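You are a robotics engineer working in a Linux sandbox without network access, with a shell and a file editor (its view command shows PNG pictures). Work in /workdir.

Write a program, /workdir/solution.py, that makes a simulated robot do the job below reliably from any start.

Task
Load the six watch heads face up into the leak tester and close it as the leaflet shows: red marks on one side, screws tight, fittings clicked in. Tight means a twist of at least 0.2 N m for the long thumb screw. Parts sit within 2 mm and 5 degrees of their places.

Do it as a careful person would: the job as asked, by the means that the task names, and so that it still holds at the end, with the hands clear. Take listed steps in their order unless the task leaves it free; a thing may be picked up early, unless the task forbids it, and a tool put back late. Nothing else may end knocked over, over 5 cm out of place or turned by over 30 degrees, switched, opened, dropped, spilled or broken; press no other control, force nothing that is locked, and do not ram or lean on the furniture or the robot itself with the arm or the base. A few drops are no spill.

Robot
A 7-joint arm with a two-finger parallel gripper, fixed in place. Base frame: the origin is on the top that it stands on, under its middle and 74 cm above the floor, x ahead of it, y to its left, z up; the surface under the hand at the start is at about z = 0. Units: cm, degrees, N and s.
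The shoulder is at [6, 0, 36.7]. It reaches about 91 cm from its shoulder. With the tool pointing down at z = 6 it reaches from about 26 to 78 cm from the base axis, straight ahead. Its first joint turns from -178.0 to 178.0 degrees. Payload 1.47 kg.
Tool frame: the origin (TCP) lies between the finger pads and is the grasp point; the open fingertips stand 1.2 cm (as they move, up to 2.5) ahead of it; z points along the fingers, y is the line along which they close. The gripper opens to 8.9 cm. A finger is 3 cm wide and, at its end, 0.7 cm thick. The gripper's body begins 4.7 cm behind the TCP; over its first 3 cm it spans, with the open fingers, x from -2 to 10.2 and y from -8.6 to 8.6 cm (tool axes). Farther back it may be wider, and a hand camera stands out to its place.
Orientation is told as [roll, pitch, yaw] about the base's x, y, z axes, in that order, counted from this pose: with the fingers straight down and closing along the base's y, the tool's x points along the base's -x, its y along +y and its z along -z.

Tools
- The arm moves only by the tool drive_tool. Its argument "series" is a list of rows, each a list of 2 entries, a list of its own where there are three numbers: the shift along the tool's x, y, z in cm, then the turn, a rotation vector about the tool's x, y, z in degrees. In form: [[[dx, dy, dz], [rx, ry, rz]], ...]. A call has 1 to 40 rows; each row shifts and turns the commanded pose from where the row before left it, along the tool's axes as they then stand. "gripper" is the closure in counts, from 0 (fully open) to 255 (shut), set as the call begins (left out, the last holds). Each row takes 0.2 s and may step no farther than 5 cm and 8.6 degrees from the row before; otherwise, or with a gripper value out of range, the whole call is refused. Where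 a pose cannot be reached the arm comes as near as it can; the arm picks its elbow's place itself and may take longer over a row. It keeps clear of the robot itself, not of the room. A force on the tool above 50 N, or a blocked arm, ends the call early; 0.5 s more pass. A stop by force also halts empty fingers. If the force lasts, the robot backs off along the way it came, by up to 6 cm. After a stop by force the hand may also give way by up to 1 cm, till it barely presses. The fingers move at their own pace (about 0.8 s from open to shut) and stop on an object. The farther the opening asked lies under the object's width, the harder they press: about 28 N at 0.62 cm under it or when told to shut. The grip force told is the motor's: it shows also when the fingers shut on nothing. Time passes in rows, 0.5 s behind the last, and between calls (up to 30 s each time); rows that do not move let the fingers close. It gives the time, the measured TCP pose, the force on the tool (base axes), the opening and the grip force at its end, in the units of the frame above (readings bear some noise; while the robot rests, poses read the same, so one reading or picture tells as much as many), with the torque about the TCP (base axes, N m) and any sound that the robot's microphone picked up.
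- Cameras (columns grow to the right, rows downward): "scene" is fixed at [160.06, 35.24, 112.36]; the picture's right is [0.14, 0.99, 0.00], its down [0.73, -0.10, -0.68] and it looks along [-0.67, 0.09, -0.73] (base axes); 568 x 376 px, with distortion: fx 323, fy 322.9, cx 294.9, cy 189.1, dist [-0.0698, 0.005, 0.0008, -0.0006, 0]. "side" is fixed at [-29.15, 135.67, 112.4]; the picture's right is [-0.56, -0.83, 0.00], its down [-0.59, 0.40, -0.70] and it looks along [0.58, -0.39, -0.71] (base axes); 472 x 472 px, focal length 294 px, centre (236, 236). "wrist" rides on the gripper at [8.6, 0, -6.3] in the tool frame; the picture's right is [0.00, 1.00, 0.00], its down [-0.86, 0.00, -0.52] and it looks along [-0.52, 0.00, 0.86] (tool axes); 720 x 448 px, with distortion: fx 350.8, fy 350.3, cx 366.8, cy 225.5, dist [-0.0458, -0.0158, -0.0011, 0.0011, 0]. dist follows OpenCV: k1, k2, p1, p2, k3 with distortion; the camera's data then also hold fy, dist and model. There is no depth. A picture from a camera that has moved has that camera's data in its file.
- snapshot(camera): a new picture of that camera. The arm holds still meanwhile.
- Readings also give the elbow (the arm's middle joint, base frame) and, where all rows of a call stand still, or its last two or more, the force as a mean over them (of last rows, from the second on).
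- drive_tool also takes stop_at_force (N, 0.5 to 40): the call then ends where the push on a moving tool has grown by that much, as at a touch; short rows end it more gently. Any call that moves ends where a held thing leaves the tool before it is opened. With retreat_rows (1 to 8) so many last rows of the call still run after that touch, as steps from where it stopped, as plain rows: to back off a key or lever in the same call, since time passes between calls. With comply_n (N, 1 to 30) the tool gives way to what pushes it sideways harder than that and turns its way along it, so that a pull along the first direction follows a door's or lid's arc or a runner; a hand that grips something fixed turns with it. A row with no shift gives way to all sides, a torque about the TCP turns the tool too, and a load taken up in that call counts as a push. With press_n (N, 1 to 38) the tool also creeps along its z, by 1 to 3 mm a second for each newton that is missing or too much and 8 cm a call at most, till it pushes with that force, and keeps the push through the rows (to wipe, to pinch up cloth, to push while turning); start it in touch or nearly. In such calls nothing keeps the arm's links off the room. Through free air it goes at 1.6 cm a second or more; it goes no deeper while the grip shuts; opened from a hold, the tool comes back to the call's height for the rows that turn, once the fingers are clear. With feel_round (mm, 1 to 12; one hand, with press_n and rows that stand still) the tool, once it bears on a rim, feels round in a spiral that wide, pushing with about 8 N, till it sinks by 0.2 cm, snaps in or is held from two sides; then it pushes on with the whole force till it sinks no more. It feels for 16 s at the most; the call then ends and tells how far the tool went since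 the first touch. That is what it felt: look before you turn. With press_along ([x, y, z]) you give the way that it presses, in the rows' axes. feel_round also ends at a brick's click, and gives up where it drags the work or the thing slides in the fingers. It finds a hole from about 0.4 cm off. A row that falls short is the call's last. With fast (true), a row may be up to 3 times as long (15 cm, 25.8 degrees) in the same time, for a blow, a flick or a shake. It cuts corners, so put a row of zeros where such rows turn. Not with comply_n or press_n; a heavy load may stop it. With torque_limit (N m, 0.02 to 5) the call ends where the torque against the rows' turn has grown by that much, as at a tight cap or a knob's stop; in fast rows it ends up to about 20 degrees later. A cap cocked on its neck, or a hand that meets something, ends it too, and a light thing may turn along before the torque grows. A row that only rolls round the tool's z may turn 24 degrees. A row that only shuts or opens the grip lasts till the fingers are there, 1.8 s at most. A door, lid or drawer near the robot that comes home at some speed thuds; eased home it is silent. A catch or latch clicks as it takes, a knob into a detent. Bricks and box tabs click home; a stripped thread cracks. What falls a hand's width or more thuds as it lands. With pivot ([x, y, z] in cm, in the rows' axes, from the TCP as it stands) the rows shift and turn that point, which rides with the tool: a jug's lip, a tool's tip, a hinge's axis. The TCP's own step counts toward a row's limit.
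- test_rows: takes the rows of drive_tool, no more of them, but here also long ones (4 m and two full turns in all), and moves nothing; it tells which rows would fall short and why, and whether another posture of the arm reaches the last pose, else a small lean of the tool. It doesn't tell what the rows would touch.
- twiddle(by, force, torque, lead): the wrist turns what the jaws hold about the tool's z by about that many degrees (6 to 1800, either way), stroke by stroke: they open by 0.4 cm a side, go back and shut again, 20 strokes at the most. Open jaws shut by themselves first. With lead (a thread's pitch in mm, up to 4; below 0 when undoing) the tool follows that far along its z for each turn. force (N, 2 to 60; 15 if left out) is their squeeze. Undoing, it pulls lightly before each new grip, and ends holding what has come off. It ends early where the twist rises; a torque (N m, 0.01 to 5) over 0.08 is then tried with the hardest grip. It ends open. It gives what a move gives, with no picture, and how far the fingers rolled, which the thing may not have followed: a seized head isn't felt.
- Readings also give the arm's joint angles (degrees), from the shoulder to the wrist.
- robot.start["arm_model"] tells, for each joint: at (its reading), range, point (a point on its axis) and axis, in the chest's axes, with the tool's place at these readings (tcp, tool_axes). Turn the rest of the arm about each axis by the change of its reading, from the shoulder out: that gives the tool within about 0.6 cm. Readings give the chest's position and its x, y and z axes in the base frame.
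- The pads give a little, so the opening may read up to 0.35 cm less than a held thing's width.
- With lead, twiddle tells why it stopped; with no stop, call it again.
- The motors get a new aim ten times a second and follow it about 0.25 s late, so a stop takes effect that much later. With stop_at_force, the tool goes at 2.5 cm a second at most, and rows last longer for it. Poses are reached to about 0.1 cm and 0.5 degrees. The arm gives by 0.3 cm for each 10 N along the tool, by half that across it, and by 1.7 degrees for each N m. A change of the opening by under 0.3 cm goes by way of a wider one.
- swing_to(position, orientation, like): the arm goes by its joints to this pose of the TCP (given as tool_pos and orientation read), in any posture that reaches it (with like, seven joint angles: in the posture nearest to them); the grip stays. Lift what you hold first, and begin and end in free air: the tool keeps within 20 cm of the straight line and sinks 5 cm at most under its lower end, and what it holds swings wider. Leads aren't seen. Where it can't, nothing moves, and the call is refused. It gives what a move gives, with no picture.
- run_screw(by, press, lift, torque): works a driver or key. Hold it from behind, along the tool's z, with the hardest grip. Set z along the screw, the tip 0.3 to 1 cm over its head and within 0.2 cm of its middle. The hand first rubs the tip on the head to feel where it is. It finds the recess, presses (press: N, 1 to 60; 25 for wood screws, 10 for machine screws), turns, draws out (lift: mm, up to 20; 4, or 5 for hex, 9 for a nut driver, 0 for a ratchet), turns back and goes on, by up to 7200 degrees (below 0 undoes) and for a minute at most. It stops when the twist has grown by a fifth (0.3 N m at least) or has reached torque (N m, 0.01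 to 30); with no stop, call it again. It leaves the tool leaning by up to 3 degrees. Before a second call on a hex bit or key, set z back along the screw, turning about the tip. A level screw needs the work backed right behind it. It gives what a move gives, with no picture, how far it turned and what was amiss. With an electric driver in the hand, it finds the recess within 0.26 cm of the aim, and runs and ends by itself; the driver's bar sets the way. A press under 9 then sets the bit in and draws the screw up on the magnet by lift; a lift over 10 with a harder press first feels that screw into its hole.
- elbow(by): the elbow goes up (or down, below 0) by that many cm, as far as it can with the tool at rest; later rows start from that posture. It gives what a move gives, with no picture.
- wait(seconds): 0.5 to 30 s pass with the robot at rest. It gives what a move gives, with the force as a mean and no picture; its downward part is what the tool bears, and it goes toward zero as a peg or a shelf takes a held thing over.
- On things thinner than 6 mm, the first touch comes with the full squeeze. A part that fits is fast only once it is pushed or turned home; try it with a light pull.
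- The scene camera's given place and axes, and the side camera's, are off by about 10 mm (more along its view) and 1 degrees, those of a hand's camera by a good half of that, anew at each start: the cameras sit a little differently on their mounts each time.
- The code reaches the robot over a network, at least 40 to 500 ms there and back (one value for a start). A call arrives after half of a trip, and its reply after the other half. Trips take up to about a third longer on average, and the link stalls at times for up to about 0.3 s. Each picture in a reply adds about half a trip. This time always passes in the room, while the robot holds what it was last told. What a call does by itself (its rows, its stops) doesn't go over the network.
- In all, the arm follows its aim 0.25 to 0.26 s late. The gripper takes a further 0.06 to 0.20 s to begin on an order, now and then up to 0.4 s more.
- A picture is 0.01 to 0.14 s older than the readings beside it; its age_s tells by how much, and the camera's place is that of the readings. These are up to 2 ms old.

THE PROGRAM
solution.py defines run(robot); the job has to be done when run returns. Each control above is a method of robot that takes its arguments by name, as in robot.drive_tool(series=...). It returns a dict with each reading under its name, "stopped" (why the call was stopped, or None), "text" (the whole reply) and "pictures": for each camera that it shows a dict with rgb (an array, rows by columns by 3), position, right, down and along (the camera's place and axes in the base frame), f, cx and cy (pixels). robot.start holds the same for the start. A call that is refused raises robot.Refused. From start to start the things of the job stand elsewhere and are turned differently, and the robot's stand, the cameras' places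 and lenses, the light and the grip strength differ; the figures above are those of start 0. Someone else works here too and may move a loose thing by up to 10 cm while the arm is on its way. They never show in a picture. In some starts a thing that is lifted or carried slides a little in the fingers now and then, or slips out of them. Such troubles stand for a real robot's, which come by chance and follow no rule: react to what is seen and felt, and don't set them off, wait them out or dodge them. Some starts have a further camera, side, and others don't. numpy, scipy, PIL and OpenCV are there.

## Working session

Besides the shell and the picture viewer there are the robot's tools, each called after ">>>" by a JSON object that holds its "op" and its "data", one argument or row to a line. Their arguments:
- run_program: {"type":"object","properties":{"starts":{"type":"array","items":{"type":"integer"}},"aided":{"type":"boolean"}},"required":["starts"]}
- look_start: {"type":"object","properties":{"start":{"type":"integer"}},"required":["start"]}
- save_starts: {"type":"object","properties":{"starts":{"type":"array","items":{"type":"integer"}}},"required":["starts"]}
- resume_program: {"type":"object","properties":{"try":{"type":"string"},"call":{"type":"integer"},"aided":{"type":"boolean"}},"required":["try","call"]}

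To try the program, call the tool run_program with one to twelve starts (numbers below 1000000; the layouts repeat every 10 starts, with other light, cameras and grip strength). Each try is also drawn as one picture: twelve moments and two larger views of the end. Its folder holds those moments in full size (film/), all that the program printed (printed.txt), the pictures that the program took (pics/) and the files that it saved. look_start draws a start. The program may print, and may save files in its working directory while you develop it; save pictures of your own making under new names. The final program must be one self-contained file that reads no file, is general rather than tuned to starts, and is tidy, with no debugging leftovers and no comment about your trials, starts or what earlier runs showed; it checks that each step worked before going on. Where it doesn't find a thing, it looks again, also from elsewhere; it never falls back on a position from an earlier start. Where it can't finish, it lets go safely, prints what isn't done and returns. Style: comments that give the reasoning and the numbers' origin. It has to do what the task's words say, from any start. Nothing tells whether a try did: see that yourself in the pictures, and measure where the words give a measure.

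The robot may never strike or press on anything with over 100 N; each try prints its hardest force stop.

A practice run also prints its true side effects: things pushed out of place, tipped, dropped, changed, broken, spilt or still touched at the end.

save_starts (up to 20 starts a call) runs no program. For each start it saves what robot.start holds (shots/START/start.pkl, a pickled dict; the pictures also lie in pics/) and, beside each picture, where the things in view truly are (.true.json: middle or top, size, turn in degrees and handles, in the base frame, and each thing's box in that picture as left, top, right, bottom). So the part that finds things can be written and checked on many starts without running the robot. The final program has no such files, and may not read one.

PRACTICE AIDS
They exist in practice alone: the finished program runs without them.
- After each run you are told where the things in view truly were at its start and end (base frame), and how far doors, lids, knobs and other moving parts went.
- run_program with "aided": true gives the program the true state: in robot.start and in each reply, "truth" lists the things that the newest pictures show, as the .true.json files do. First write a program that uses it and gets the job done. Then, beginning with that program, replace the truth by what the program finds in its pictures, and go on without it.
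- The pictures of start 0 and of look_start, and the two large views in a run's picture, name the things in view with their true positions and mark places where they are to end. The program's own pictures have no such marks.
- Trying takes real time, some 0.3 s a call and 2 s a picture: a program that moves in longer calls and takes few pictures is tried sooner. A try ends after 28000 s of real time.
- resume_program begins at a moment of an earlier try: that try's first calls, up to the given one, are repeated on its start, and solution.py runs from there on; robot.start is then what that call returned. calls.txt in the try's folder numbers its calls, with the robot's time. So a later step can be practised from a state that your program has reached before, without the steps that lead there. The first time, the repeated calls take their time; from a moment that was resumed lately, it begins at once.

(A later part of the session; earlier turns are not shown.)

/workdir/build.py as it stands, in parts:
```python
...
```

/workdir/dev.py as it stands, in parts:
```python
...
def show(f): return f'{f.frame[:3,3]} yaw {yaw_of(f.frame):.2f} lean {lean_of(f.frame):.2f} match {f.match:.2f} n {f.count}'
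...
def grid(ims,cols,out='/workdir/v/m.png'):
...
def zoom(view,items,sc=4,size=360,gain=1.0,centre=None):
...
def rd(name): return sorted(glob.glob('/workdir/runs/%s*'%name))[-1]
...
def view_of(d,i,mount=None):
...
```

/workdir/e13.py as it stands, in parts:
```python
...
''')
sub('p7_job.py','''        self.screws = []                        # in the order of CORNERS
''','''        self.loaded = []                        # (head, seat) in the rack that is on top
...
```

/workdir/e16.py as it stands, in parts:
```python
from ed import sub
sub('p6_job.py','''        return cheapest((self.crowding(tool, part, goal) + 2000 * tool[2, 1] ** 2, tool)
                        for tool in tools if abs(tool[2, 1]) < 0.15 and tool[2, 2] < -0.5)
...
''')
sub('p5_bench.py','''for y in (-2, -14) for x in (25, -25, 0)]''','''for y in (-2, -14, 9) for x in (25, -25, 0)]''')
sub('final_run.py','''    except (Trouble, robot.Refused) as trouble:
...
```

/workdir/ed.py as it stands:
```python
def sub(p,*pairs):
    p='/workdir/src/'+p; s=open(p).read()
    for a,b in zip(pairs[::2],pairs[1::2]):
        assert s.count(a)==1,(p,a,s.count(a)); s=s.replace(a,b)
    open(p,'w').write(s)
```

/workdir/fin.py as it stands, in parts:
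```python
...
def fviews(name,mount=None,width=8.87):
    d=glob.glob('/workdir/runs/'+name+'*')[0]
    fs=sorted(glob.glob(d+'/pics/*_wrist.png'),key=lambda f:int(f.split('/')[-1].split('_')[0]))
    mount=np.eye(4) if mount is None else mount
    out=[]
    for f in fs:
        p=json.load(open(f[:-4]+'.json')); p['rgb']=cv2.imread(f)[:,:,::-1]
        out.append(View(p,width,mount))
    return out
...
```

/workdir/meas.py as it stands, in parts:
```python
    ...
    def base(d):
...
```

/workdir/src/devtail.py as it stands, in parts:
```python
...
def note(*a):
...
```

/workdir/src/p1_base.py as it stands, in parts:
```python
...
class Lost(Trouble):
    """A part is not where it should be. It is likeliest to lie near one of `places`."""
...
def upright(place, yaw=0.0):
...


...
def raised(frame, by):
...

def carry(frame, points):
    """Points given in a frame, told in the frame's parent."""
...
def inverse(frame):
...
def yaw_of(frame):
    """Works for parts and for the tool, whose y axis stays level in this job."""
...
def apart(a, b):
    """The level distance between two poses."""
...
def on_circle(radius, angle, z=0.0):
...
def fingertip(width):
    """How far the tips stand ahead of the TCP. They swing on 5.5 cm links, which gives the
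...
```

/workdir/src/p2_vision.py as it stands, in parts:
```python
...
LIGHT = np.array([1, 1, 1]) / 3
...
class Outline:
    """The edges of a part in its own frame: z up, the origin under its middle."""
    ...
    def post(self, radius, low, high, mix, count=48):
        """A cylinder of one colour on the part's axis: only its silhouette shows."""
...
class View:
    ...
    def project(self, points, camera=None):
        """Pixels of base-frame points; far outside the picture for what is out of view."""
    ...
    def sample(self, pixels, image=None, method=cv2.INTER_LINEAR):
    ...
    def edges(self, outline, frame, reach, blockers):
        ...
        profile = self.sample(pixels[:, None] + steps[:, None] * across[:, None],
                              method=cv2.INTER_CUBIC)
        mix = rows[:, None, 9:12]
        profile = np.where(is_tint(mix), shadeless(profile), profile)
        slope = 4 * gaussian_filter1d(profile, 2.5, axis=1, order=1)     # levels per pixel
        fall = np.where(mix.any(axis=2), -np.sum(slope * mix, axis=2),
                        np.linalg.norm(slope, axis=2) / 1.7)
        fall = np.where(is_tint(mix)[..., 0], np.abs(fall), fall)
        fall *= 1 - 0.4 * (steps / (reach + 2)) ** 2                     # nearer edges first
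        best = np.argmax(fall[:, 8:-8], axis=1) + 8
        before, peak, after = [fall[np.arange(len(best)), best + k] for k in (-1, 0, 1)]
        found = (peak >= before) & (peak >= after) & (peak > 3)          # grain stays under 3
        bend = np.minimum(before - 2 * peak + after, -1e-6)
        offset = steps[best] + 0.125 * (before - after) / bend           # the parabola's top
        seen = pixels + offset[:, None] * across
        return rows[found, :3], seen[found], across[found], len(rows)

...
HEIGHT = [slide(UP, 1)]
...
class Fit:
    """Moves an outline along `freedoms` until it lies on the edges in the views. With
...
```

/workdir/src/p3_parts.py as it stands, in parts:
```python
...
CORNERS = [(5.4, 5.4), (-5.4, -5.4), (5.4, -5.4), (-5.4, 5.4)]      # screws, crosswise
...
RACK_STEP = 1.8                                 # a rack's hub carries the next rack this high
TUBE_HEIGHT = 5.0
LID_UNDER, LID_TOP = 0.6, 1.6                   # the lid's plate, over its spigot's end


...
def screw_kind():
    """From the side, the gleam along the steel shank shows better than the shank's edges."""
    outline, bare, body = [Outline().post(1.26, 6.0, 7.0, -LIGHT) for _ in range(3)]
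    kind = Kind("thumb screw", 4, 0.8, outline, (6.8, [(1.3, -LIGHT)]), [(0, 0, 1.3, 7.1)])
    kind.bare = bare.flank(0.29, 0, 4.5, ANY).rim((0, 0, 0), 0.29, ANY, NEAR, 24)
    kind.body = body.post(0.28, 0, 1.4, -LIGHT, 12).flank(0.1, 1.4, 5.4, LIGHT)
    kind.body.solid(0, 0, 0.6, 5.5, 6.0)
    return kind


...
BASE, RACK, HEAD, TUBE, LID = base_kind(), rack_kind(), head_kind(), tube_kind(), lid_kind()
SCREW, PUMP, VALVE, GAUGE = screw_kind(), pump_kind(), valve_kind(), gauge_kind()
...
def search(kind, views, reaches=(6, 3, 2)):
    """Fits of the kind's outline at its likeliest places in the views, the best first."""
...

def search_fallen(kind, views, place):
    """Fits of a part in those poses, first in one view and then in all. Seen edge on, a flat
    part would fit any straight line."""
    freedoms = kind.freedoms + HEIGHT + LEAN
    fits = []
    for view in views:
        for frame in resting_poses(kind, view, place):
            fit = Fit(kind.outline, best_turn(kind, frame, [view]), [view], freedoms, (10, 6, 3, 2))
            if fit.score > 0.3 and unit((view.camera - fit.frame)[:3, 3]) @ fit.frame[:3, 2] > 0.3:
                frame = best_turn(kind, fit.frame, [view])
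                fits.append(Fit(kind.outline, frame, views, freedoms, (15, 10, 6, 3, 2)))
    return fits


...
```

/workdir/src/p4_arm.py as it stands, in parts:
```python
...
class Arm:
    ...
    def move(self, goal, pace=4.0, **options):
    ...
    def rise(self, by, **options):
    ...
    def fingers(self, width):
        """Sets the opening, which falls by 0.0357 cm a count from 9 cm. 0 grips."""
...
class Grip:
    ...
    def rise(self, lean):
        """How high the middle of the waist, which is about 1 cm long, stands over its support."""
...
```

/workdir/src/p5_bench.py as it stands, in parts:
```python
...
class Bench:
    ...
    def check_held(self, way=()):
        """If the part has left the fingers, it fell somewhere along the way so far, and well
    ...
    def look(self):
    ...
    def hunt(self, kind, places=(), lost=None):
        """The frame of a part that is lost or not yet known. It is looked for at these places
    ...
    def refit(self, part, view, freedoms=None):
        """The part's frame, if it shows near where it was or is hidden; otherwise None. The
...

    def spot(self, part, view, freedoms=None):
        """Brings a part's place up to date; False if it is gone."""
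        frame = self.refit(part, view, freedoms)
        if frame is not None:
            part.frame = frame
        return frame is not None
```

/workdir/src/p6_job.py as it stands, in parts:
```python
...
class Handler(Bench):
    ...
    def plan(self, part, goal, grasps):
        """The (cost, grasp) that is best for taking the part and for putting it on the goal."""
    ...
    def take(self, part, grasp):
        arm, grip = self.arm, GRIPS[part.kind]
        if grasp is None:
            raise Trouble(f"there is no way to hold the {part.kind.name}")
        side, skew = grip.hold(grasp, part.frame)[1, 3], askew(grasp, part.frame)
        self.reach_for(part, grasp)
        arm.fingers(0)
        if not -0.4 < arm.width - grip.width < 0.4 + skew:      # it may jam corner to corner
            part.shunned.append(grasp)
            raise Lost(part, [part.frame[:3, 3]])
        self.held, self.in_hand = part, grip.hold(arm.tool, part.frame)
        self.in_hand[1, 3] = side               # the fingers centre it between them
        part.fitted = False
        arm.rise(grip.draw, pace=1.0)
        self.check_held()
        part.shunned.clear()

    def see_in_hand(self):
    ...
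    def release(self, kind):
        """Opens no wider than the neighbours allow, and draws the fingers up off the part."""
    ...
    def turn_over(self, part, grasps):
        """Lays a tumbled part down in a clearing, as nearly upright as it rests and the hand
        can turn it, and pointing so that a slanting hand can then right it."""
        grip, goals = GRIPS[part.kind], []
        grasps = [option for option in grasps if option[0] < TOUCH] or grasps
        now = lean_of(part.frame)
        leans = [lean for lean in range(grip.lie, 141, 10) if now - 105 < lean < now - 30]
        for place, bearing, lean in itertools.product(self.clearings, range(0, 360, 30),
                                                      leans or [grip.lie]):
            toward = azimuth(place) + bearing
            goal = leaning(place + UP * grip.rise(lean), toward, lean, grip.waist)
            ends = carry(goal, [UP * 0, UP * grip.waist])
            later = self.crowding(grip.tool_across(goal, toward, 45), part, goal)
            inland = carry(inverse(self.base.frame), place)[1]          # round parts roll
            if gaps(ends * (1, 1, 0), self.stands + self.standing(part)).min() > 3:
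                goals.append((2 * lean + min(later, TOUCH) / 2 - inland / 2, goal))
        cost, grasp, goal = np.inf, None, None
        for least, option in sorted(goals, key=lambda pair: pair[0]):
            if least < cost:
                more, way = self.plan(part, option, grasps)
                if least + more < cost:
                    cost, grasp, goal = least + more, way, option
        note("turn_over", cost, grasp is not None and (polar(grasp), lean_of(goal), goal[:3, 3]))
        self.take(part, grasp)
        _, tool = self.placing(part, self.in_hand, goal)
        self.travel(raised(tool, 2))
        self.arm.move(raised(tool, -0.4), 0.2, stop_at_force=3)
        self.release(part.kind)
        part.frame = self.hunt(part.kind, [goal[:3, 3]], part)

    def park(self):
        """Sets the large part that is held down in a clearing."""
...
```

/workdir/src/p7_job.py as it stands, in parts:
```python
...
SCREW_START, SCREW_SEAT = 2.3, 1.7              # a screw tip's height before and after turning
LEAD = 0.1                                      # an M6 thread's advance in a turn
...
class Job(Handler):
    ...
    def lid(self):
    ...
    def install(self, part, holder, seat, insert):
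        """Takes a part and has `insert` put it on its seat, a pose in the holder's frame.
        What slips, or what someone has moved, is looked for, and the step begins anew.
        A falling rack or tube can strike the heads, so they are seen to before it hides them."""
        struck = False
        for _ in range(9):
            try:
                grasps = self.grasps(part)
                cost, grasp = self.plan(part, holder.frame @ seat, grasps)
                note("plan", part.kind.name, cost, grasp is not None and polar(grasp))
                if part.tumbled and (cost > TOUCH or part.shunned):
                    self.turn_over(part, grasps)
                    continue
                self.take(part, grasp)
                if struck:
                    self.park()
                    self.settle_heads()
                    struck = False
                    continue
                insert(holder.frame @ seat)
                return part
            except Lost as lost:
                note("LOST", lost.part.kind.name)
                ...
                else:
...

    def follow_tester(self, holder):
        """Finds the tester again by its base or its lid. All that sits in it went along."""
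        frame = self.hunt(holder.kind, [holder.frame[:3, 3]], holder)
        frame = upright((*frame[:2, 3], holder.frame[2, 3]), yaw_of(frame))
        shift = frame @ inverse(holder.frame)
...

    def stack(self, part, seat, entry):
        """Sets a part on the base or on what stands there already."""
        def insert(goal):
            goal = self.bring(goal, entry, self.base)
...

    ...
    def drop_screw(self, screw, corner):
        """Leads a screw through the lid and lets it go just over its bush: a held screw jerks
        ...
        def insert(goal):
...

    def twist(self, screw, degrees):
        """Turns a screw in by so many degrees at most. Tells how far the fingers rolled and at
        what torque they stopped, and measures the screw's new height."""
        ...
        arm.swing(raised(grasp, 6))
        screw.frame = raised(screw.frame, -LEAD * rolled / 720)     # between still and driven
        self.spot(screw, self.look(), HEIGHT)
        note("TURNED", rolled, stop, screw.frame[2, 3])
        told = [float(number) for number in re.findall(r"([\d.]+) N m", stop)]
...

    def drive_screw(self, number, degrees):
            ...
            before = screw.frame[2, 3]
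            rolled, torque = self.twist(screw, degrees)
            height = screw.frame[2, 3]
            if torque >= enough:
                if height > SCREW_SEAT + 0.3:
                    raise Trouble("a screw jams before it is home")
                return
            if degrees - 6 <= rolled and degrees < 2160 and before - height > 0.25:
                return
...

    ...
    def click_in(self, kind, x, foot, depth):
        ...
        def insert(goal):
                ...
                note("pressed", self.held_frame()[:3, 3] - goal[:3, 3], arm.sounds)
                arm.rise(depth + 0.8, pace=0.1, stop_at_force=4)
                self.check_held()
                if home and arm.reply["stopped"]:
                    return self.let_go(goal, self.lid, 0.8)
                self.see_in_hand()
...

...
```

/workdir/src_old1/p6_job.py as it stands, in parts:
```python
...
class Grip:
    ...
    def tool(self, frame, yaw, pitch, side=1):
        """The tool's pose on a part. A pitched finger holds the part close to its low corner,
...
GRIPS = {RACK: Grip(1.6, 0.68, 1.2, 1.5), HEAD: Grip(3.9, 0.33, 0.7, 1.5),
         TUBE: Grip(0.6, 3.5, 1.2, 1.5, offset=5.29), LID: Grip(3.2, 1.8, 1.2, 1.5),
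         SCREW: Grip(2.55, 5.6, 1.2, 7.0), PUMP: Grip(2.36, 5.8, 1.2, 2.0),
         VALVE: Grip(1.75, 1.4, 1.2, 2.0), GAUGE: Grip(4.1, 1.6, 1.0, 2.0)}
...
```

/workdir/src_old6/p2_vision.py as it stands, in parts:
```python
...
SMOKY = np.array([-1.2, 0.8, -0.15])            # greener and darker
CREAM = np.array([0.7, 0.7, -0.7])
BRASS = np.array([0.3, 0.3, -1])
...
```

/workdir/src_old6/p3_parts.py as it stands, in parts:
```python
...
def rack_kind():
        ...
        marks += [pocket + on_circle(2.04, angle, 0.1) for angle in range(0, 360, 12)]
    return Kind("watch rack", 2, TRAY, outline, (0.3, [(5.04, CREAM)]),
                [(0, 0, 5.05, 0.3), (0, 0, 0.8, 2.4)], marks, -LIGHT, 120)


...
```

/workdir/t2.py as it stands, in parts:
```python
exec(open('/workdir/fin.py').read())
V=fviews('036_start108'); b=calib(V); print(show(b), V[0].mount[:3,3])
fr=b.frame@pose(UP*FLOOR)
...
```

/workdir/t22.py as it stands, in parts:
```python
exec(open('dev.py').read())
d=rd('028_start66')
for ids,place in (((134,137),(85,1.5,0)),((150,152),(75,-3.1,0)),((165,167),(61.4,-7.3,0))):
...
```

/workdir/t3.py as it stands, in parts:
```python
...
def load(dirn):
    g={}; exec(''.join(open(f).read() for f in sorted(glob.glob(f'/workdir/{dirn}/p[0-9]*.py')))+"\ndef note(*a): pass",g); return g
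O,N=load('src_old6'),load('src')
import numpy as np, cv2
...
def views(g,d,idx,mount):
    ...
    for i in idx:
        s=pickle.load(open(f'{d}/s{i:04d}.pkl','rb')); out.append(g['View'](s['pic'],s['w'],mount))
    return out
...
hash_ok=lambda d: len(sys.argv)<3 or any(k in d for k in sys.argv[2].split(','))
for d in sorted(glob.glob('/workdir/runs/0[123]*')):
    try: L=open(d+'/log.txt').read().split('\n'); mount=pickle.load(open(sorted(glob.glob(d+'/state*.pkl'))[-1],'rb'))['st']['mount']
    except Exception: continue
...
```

```bash
cd /workdir && cp src_old6/p2_vision.py src_old6/p3_parts.py src/ && cat > t4.py <<'E'
import sys,glob,pickle,re,time,json
import numpy as np, cv2
np.set_printoptions(suppress=True,precision=2,linewidth=200)
def load(var):
    s=''.join(open(f).read() for f in sorted(glob.glob('/workdir/src_old6/p[0-9]*.py')))+"\ndef note(*a): pass"
    if var.startswith('b'): s=s.replace('CREAM = np.array([0.7, 0.7, -0.7])',f'CREAM = np.array([0.7, 0.7, -{var[1:]}])')
    if var.startswith('m'):
        k,b=var[1:].split('_')
        s=s.replace("        fall *= 1 - 0.4",f"        fall = np.where((mix == CREAM).all(axis=2), np.maximum(fall, -{k}*slope @ np.array([.5,.5,-1])), fall)\n        fall *= 1 - 0.4")
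        s=s.replace("[(5.04, CREAM)]",f"[(5.04, np.array([0.7,0.7,-{b}]))]")
    g={}; exec(s,g); return g
cases=[('029_start75',(74,77),(40.03,-34.38,1.55)),('029_start75',(180,183),(36.1,-34.15,1.23)),('029_start77',(73,76),(52.22,4.3,1.65)),('029_start77',(120,123),(49.57,1.28,1.15)),('029_start77',(145,147),(46.7,4.3,2.47)),('029_start70',(48,51),(54.96,-7.61,2.07)),('029_start70',(73,75),(52.64,-8.38,1.84)),('035_start81',(47,50),(24.55,-43.58,1.61)),('035_start97',(49,52),(53.09,5.11,1.94)),('028_start66',(150,152),(69.92,-6.73,4.19))]
def fv(g,name,mount):
    d=glob.glob('/workdir/runs/'+name+'*')[0]; out=[]
    for f in sorted(glob.glob(d+'/pics/*_wrist.png'),key=lambda f:int(f.split('/')[-1].split('_')[0])):
        p=json.load(open(f[:-4]+'.json')); p['rgb']=cv2.imread(f)[:,:,::-1]; out.append(g['View'](p,8.87,mount))
    return out
for var in sys.argv[1:]:
    g=load(var); row=[]
    def best(V,p):
        fits=[f for f in g['search_fallen'](g['RACK'],V,np.array(p)) if np.linalg.norm(f.frame[:3,3]-p)<0.4]
        return max([f.score for f in fits],default=0)
    for name,idx,p in cases:
        d='/workdir/runs/'+name; mount=pickle.load(open(sorted(glob.glob(d+'/state*.pkl'))[-1],'rb'))['st']['mount']
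        S=[pickle.load(open(f'{d}/s{i:04d}.pkl','rb')) for i in idx]
        row.append(best([g['View'](s['pic'],s['w'],mount) for s in S],p))
    V=fv(g,'036_start108',np.eye(4))
    f=max([g['Fit'](g['BASE'].outline,f.frame,[V[2]],g['BASE'].freedoms+g['HEIGHT']) for f in g['search'](g['BASE'],[V[2]],(10,6,3,2))],key=lambda f:f.score).frame
    b=g['Fit'](g['BASE'].outline,g['raised'](f,-f[2,3]),V[2:8],g['BASE'].freedoms,(30,20,12,6,3,2,2),calibrate=True).frame
    gl=[best([V[k] for k in pr],(51.0,-9.03,1.2)) for pr in ((15,16),(25,26),(27,28))]
    ms=[f.match for f in (g['Fit'](g['RACK'].outline,g['raised'](b,1.2),[v],g['RACK'].freedoms) for v in V[13:]) if f.count>100]
    print(var,np.array(row),'glare',np.array(gl),'refit min/med',np.array([min(ms),np.median(ms)]),flush=True)
E
(timeout 570 python3 t4.py b1.1 b1.25 m5_0.7 > v/h1.txt 2>&1 &  timeout 570 python3 t4.py b1.0 m5_1.1 m3_1.1 > v/h2.txt 2>&1; wait); cat v/h1.txt v/h2.txt
```

```text
b1.1 [0.83 0.8  0.77 0.82 0.71 0.82 0.75 0.87 0.77 0.74] glare [0.61 0.   0.  ] refit min/med [0.67 0.88]
b1.25 [0.76 0.73 0.64 0.72 0.   0.8  0.81 0.78 0.67 0.72] glare [0.89 0.89 0.89] refit min/med [0.76 0.91]
m5_0.7 [0.87 0.83 0.83 0.84 0.77 0.8  0.87 0.89 0.86 0.8 ] glare [0.91 0.86 0.91] refit min/med [0.86 0.95]
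b1.0 [0.85 0.81 0.83 0.84 0.73 0.82 0.72 0.88 0.84 0.76] glare [0 0 0] refit min/med [0.56 0.84]
m5_1.1 [0.87 0.83 0.83 0.84 0.77 0.8  0.87 0.89 0.86 0.8 ] glare [0.91 0.92 0.91] refit min/med [0.86 0.95]
m3_1.1 [0.87 0.84 0.84 0.85 0.77 0.81 0.85 0.89 0.86 0.79] glare [0 0 0] refit min/med [0.84 0.94]
```

```bash
cd /workdir && python3 - <<'E'
s=open('/workdir/t4.py').read()
s=s.replace("    g={}; exec","""    if var.startswith('c'):
        k,b=var[1:].split('_')
        s=s.replace('CREAM = np.array([0.7, 0.7, -0.7])',f'CREAM = np.array([0.7, 0.7, -{b}])')
        s=s.replace("        fall *= 1 - 0.4",f"        fall = np.where((mix == CREAM).all(axis=2), np.maximum(fall, -{k}*slope @ np.array([.5,.5,-1])), fall)\\n        fall *= 1 - 0.4")
    g={}; exec""")
open('/workdir/t4.py','w').write(s)
E
(timeout 570 python3 t4.py c4_1.0 c3_1.1 > v/h1.txt 2>&1 &  timeout 570 python3 t4.py c6_1.0 c4_1.1 > v/h2.txt 2>&1; wait); cat v/h1.txt v/h2.txt
```

```text
c4_1.0 [0.85 0.83 0.81 0.83 0.73 0.79 0.87 0.88 0.84 0.79] glare [0.91 0.92 0.91] refit min/med [0.88 0.95]
c3_1.1 [0.85 0.82 0.75 0.81 0.71 0.79 0.87 0.87 0.76 0.77] glare [0.91 0.92 0.91] refit min/med [0.88 0.95]
c6_1.0 [0.85 0.82 0.8  0.81 0.74 0.79 0.87 0.88 0.84 0.77] glare [0.91 0.92 0.91] refit min/med [0.88 0.95]
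c4_1.1 [0.84 0.82 0.74 0.8  0.71 0.79 0.87 0.87 0.76 0.77] glare [0.91 0.92 0.91] refit min/med [0.88 0.95]
```

```bash
cd /workdir && cat > e19.py <<'E'
from ed import sub
sub('p2_vision.py',
'''CREAM = np.array([0.7, 0.7, -0.7])
''','''CREAM = np.array([0.7, 0.7, -1])                # yellower and lighter
# Cream is only yellower than steel that glares. This weight outdoes the black seal close by.
YELLOW = np.array([2.0, 2, -4])
''',
'''        fall *= 1 - 0.4''','''        fall = np.where((mix == CREAM).all(axis=2), np.maximum(fall, -slope @ YELLOW), fall)
        fall *= 1 - 0.4''')
sub('p3_parts.py',
'''TUBE_HEIGHT = 5.0
''','''TUBE_HEIGHT = 5.0
SCREW_LENGTH = 7.0                              # with its head
''',
'Outline().post(1.26, 6.0, 7.0, -LIGHT)','Outline().post(1.26, 6.0, SCREW_LENGTH, -LIGHT)')
sub('p6_job.py',
'''        part.fitted = False
        arm.rise(grip.draw, pace=1.0)
        self.check_held()
        part.shunned.clear()
''','''
    def lift(self):
        """Draws the gripped part out of its holder."""
        self.held.fitted = False
        self.arm.rise(GRIPS[self.held.kind].draw, pace=1.0)
        self.check_held()
        self.held.shunned.clear()

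    def sits_fast(self, by):
        """Whether the gripped part withstands a pull of 4 N, which is too little to lift the
        tester. A loose part rises by so many cm."""
        self.arm.rise(by, pace=0.1, stop_at_force=4)
        self.check_held()
        return bool(self.arm.reply["stopped"])
''',
'''        self.take(part, grasp)
''','''        self.take(part, grasp)
        self.lift()
''')
sub('p7_job.py',
'''            try:
                grasps = self.grasps(part)
                cost, grasp = self.plan(part, holder.frame @ seat, grasps)
''','''            try:
                goal, grasps = holder.frame @ seat, self.grasps(part)
                cost, grasp = self.plan(part, goal, grasps)
''',
'''                self.take(part, grasp)
''','''                self.take(part, grasp)
                if holder is self.lid and apart(part.frame, goal) < 1 and self.sits_fast(1):
                    note("FAST", part.kind.name)
                    part.fitted = True          # its thread or its catch has it already
                    self.release(part.kind)
                    return part
                self.lift()
''',
'insert(holder.frame @ seat)','insert(goal)',
'''    def follow_tester(self, holder):
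        """Finds the tester again by its base or its lid. All that sits in it went along."""
        frame = self.hunt(holder.kind, [holder.frame[:3, 3]], holder)
''','''    def follow_tester(self, holder, frame=None):
        """Takes the tester's new place from the frame of its base or its lid, which is hunted
        for if none is given. All that sits in it went along."""
        if frame is None:
            frame = self.hunt(holder.kind, [holder.frame[:3, 3]], holder)
''',
'''    def twist(self, screw, degrees):
''','''    def feel_height(self, screw):
        """Touches the screw's head from above, and rises again. Turning drags the tester by up
        to 3 mm, which a picture from one side does not tell from the screw's sinking."""
        arm, start = self.arm, self.arm.aim
        arm.fingers(0.5)
        length = SCREW_LENGTH + fingertip(arm.width)
        arm.rise(screw.frame[2, 3] + length + 0.5 - arm.aim[2, 3], stop_at_force=3)
        arm.rise(SCREW_SEAT + length - 0.5 - arm.aim[2, 3], pace=0.1, stop_at_force=2)
        note("felt", arm.tool[2, 3] - length, arm.force)
        screw.frame = raised(screw.frame, arm.tool[2, 3] - length - screw.frame[2, 3])
        arm.move(start, 1.0, rest=1, gripper=0)

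    def twist(self, screw, degrees):
''',
'''        screw.frame = raised(screw.frame, -LEAD * rolled / 720)     # between still and driven
        self.spot(screw, self.look(), HEIGHT)
''','''        self.feel_height(screw)
        note("lid", self.lid.frame[:3, 3])
        self.follow_tester(self.lid, self.refit(self.lid, self.look()))
''',
'''            rolled, torque = self.twist(screw, degrees)
''','''            try:
                rolled, torque = self.twist(screw, degrees)
            except Lost:
                self.release(SCREW)
                self.follow_tester(self.lid)
                continue
''',
'''                arm.rise(depth + 0.8, pace=0.1, stop_at_force=4)
                self.check_held()
                if home and arm.reply["stopped"]:
''','''                if self.sits_fast(depth + 0.8) and home:
''')
sub('p5_bench.py','''    def spot(self, part, view, freedoms=None):
        """Brings a part's place up to date; False if it is gone."""
        frame = self.refit(part, view, freedoms)
''','''    def spot(self, part, view):
        """Brings a part's place up to date; False if it is gone."""
        frame = self.refit(part, view)
''')
E
python3 e19.py && cat > exfast.py <<'E'

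# practice harness: a loose screw and a threaded one are taken afresh; clicked fittings are thought lost
_drive, _let_go, _load = Job.drive_screw, Job.let_go, Job.load_rack
def drive_screw(self, number, degrees):
    n = self.__dict__['driven'] = self.__dict__.get('driven', 0) + 1
    if n == 2:
        note('REDROP loose'); self.drop_screw(self.screws[number], CORNERS[number])
    if n == 4:
        b = self.base.frame; shift = upright(b[:3, 3] + on_circle(3, 70), yaw_of(b) + 8) @ inverse(b)
        note('SPOIL')
        for part in [self.base] + [p for p in self.parts if p.fitted]: part.frame = shift @ part.frame
    _drive(self, number, degrees)
    if n == 1:
        note('REDROP threaded'); self.drop_screw(self.screws[number], CORNERS[number])
def let_go(self, frame, holder, within):
    part = self.held
    view = _let_go(self, frame, holder, within)
    if part.kind in (PUMP, VALVE, GAUGE): raise Lost(part, [frame[:3, 3]])
    return view
Job.drive_screw, Job.let_go = drive_screw, let_go
_steps = Job.steps
Job.steps = lambda self: [(n, f if k not in (2, 3) else (lambda: None)) for k, (n, f) in enumerate(_steps(self))]
E
python3 build.py exp=exfast.py && grep -n "self.spot(" src/*.py && (timeout 550 python3 t3.py survey | cut -c1-70)
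```

```text
src/p6_job.py:88:        if not self.spot(part, self.look()):
src/p6_job.py:213:        self.spot(holder, view)
src/p7_job.py:84:                self.spot(part, view)
src/p7_job.py:239:        self.spot(self.lid, self.look())
/026_start50 [0.89 0.89 0.3  0.24] [0.93 0.91 0.26 0.26] [0.0, 0.0, 0.
/026_start51 [0.9  0.88 0.3  0.19] [0.92 0.88 0.27 0.25] [0.0, 0.0, 0.
/027_start52 [0.9  0.87 0.29 0.21] [0.91 0.89 0.27 0.23] [0.0, 0.0, 0.
/027_start53 [0.9  0.89 0.28 0.28] [0.92 0.9  0.3  0.29] [0.0, 0.0, 0.
/028_start60 [0.9  0.86 0.3  0.2 ] [0.93 0.89 0.27 0.24] [0.0, 0.0, 0.
/028_start61 [0.87 0.86 0.28 0.19] [0.88 0.88 0.23 0.23] [0.0, 0.0, 0.
/028_start62 [0.89 0.88 0.31 0.21] [0.9  0.89 0.28 0.23] [0.0, 0.0, 0.
/028_start63 [0.89 0.88 0.34 0.33] [0.92 0.91 0.31 0.29] [0.0, 0.0, 0.
/028_start64 [0.88 0.88 0.27 0.26] [0.91 0.9  0.27 0.23] [0.0, 0.0, 0.
/028_start65 [0.87 0.84 0.28 0.16] [0.89 0.89 0.2  0.19] [0.0, 0.0, 0.
/028_start66 [0.89 0.88 0.32 0.28] [0.91 0.91 0.33 0.3 ] [0.0, 0.0, 0.
/028_start67 [0.88 0.87 0.3  0.15] [0.9  0.89 0.24 0.23] [0.0, 0.0, 0.
/028_start68 [0.87 0.86 0.28 0.25] [0.89 0.88 0.34 0.25] [0.0, 0.0, 0.
/028_start69 [0.9  0.88 0.3  0.24] [0.94 0.9  0.28 0.23] [0.0, 0.0, 0.
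/029_start70 [0.89 0.88 0.38 0.27] [0.93 0.9  0.39 0.24] [0.0, 0.0, 0.
/029_start71 [0.9  0.88 0.28 0.21] [0.91 0.89 0.27 0.24] [0.0, 0.0, 0.
/029_start75 [0.89 0.85 0.28 0.17] [0.9  0.87 0.22 0.22] [0.0, 0.0, 0.
/029_start77 [0.89 0.88 0.16 0.15] [0.92 0.91 0.22 0.21] [0.0, 0.0, 0.
/030_start72 [0.89 0.89 0.29 0.18] [0.87 0.67 0.29 0.25] [0.0, 0.0, 0.
/030_start73 [0.9  0.87 0.29 0.29] [0.92 0.91 0.31 0.24] [0.0, 0.0, 0.
/030_start85 [0.88 0.82 0.28 0.2 ] [0.9  0.86 0.24 0.2 ] [0.0, 0.0, 0.
/030_start87 [0.88 0.81 0.19 0.17] [0.91 0.83 0.24 0.22] [0.0, 0.0, 0.
/035_start74 [0.87 0.86 0.29 0.24] [0.9  0.89 0.26 0.23] [0.0, 0.0, 0.
/035_start81 [0.88 0.87 0.21 0.17] [0.9  0.87 0.25 0.23] [0.0, 0.0, 0.
/035_start95 [0.88 0.88 0.32 0.15] [0.91 0.89 0.22 0.16] [0.0, 0.0, 0.
/035_start97 [0.89 0.85 0.28 0.17] [0.9  0.87 0.21 0.21] [0.0, 0.0, 0.
```

```bash
cd /workdir && cat > t5.py <<'E'
exec(open('/workdir/fin.py').read())
d=rd('030_start72'); snaps=[]
for l in open(d+'/log.txt'):
    if re.fullmatch(r'\d+ snap\n',l): snaps.append(int(l.split()[0]))
    if l.startswith('# survey watch rack'): break
V=[view_of(d,i) for i in snaps[-4:]]
fits=search(RACK,V)[:2]; ims=[]
for f in fits:
    print(show(f))
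    for v in V:
        g=Fit(RACK.outline,f.frame,[v],[])
        if g.count>30:
            print('  ',show(g), v.sample(v.project(carry(f.frame,[on_circle(r,30,0.3) for r in (4.6,5.6)]))[None])[0].round().tolist()); ims.append(zoom(v,[(RACK.outline,f.frame)],sc=3,size=420))
grid(ims,4)
E
python3 t5.py
```

```text
[  0.691 -46.541   0.6  ] yaw 1.05 lean 0.00 match 0.91 n 410
   [  0.691 -46.541   0.6  ] yaw 1.05 lean 0.00 match 0.89 n 196 [[255.0, 239.0, 169.0], [189.0, 153.0, 124.0]]
   [  0.691 -46.541   0.6  ] yaw 1.05 lean 0.00 match 0.93 n 214 [[254.0, 241.0, 171.0], [191.0, 154.0, 126.0]]
[ 15.086 -46.28    0.6  ] yaw 1.00 lean 0.00 match 0.70 n 413
   [ 15.086 -46.28    0.6  ] yaw 1.00 lean 0.00 match 0.67 n 215 [[255.0, 255.0, 214.0], [239.0, 196.0, 159.0]]
   [ 15.086 -46.28    0.6  ] yaw 1.00 lean 0.00 match 0.73 n 197 [[255.0, 255.0, 209.0], [234.0, 192.0, 157.0]]
```

View /workdir/v/m.png

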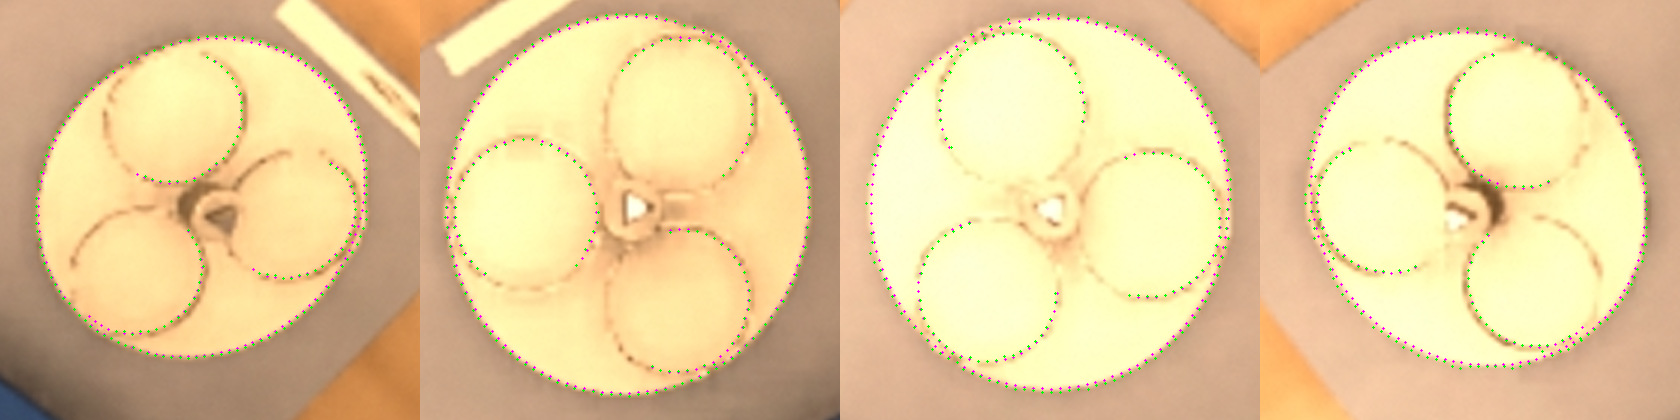

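```bash
cd /workdir && python3 - <<'E'
s=open('/workdir/t4.py').read()
s=s.replace("    print(var,","""    d='/workdir/runs/030_start72'; snaps=[]
    for l in open(d+'/log.txt'):
        if re.fullmatch(r'\\d+ snap\\n',l): snaps.append(int(l.split()[0]))
        if l.startswith('# survey watch rack'): break
    mount=pickle.load(open(sorted(glob.glob(d+'/state*.pkl'))[-1],'rb'))['st']['mount']
    S=[pickle.load(open(f'{d}/s{i:04d}.pkl','rb')) for i in snaps[-4:]]
    ov=[f.score for f in g['search'](g['RACK'],[g['View'](s['pic'],s['w'],mount) for s in S])[:3]]
    print(var,'over',np.array(ov),""")
open('/workdir/t4.py','w').write(s)
E
(timeout 570 python3 t4.py m5_0.7 m7_0.7 > v/h1.txt 2>&1 &  timeout 570 python3 t4.py m6_0.7 m6_0.85 > v/h2.txt 2>&1; wait); cat v/h1.txt v/h2.txt
```

```text
m5_0.7 over [0.87 0.76 0.3 ] [0.87 0.83 0.83 0.84 0.77 0.8  0.87 0.89 0.86 0.8 ] glare [0.91 0.86 0.91] refit min/med [0.86 0.95]
m7_0.7 over [0.87 0.68 0.31] [0.87 0.83 0.83 0.83 0.76 0.79 0.87 0.88 0.85 0.8 ] glare [0.91 0.92 0.91] refit min/med [0.88 0.95]
m6_0.7 over [0.87 0.7  0.3 ] [0.86 0.83 0.83 0.84 0.77 0.79 0.87 0.88 0.85 0.81] glare [0.91 0.93 0.91] refit min/med [0.88 0.95]
m6_0.85 over [0.87 0.7  0.3 ] [0.86 0.83 0.83 0.84 0.77 0.79 0.87 0.88 0.85 0.81] glare [0.91 0.93 0.91] refit min/med [0.88 0.95]
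```

```bash
cd /workdir && python3 - <<'E'
from ed import sub
sub('p2_vision.py','CREAM = np.array([0.7, 0.7, -1])                # yellower','CREAM = np.array([0.7, 0.7, -0.7])              # yellower','np.array([2.0, 2, -4])','np.array([3.0, 3, -6])')
E
python3 build.py exp=exfast.py
```

```text
(no output)
```

>>> {"op": "run_program", "data": {
  "starts": [105,108],
  "aided": true
}}

```text
start 105: the program ran to its end; ended at 1603 s after 442 calls; force stops 0; side effects: none; picture: runs/037_start105/film.png
truly, at the start (base frame, cm): round watch rack middle [45.8, -61.4, 1.8], turned 93.0 degrees; round watch rack middle [45.1, -47.0, 1.8], turned 93.0 degrees; clear chamber tube middle [30.5, -46.7, 3.1], turned 93.0 degrees; blue chamber lid middle [31.2, -62.3, 2.2], turned 93.0 degrees; sealed watch head middle [51.8, -8.9, 1.5], turned 162.0 degrees; sealed watch head middle [51.5, -1.4, 1.5], turned -175.0 degrees; sealed watch head middle [51.2, 6.0, 1.5], turned -152.0 degrees; sealed watch head middle [44.8, -9.2, 1.5], turned -129.0 degrees; sealed watch head middle [44.5, -1.7, 1.5], turned -106.0 degrees; sealed watch head middle [44.2, 5.8, 1.5], turned -83.0 degrees; long thumb screw middle [30.2, -10.8, 4.4], turned 92.0 degrees; long thumb screw middle [29.9, -5.2, 4.4], turned 92.0 degrees; long thumb screw middle [29.7, 0.4, 4.4], turned 92.0 degrees; long thumb screw middle [29.4, 6.0, 4.4], turned 92.0 degrees; pressure gauge middle [36.8, -2.1, 2.4], turned 92.0 degrees; red bleed valve middle [37.1, -9.6, 2.3], turned 92.0 degrees
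truly, at the end (base frame, cm): round watch rack middle [45.8, -61.4, 1.8], turned 93.0 degrees; round watch rack middle [45.1, -47.0, 1.8], turned 93.0 degrees; clear chamber tube middle [35.7, -25.9, 3.7], turned 112.0 degrees; blue chamber lid middle [35.8, -25.9, 7.2], turned 90.0 degrees; sealed watch head middle [51.7, -8.9, 1.5], turned 162.0 degrees; sealed watch head middle [51.4, -1.4, 1.5], turned -175.0 degrees; sealed watch head middle [51.2, 6.1, 1.5], turned -152.0 degrees; sealed watch head middle [44.7, -9.2, 1.5], turned -129.0 degrees; sealed watch head middle [44.4, -1.7, 1.5], turned -106.0 degrees; sealed watch head middle [44.2, 5.8, 1.5], turned -83.0 degrees; long thumb screw middle [30.3, -20.4, 5.2], turned 90.0 degrees; long thumb screw middle [41.1, -31.2, 5.2], turned -13.0 degrees; long thumb screw middle [41.1, -20.4, 5.2], turned 28.0 degrees; long thumb screw middle [30.3, -31.2, 5.2], turned -4.0 degrees; pressure gauge middle [36.8, -2.0, 2.4], turned 92.0 degrees; red bleed valve middle [37.0, -9.5, 2.3], turned 92.0 degrees
# === STEP 8 the pump call 349 ^^^^^^
  File "solution.py", line 1228, in hunt
    raise Trouble(f"a {kind.name} is nowhere to be seen")
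<run_path>.Trouble: a hand pump is nowhere to be seen

start 108: the program ran to its end; ended at 1513 s after 461 calls; force stops 0; side effects: none; picture: runs/037_start108/film.png
truly, at the start (base frame, cm): round watch rack middle [86.4, 3.3, 1.8], turned -179.0 degrees; round watch rack middle [72.0, 3.1, 1.8], turned -179.0 degrees; clear chamber tube middle [71.2, -11.5, 3.1], turned -179.0 degrees; blue chamber lid middle [86.8, -11.3, 2.2], turned -179.0 degrees; sealed watch head middle [34.1, 6.5, 1.5], turned -105.0 degrees; sealed watch head middle [26.6, 5.9, 1.5], turned -82.0 degrees; sealed watch head middle [19.2, 5.3, 1.5], turned -59.0 degrees; sealed watch head middle [34.7, -0.4, 1.5], turned -36.0 degrees; sealed watch head middle [27.2, -1.1, 1.5], turned -13.0 degrees; sealed watch head middle [19.7, -1.7, 1.5], turned 10.0 degrees; long thumb screw middle [36.8, -15.0, 4.4], turned -175.0 degrees; long thumb screw middle [31.2, -15.5, 4.4], turned -175.0 degrees; long thumb screw middle [25.6, -15.9, 4.4], turned -175.0 degrees; long thumb screw middle [20.1, -16.4, 4.4], turned -175.0 degrees; pressure gauge middle [27.9, -8.7, 2.4], turned -175.0 degrees; red bleed valve middle [35.3, -8.1, 2.3], turned -175.0 degrees
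truly, at the end (base frame, cm): round watch rack middle [86.4, 3.3, 1.8], turned -179.0 degrees; round watch rack middle [72.0, 3.1, 1.8], turned -179.0 degrees; clear chamber tube middle [51.0, -9.0, 3.7], turned 170.0 degrees; blue chamber lid middle [50.9, -9.1, 7.2], turned 180.0 degrees; sealed watch head middle [34.1, 6.4, 1.5], turned -105.0 degrees; sealed watch head middle [26.6, 5.8, 1.5], turned -83.0 degrees; sealed watch head middle [19.2, 5.2, 1.5], turned -60.0 degrees; sealed watch head middle [34.7, -0.6, 1.5], turned -36.0 degrees; sealed watch head middle [27.2, -1.2, 1.5], turned -14.0 degrees; sealed watch head middle [19.7, -1.7, 1.5], turned 9.0 degrees; long thumb screw middle [45.6, -14.5, 5.2], turned -162.0 degrees; long thumb screw middle [56.3, -3.6, 5.2], turned 146.0 degrees; long thumb screw middle [45.5, -3.7, 5.2], turned -158.0 degrees; long thumb screw middle [56.4, -14.4, 5.2], turned -170.0 degrees; pressure gauge middle [27.8, -8.8, 2.4], turned -176.0 degrees; red bleed valve middle [35.3, -8.2, 2.3], turned -175.0 degrees
# === STEP 8 the pump call 366 ^^^^^^
  File "solution.py", line 1228, in hunt
    raise Trouble(f"a {kind.name} is nowhere to be seen")
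<run_path>.Trouble: a hand pump is nowhere to be seen
```

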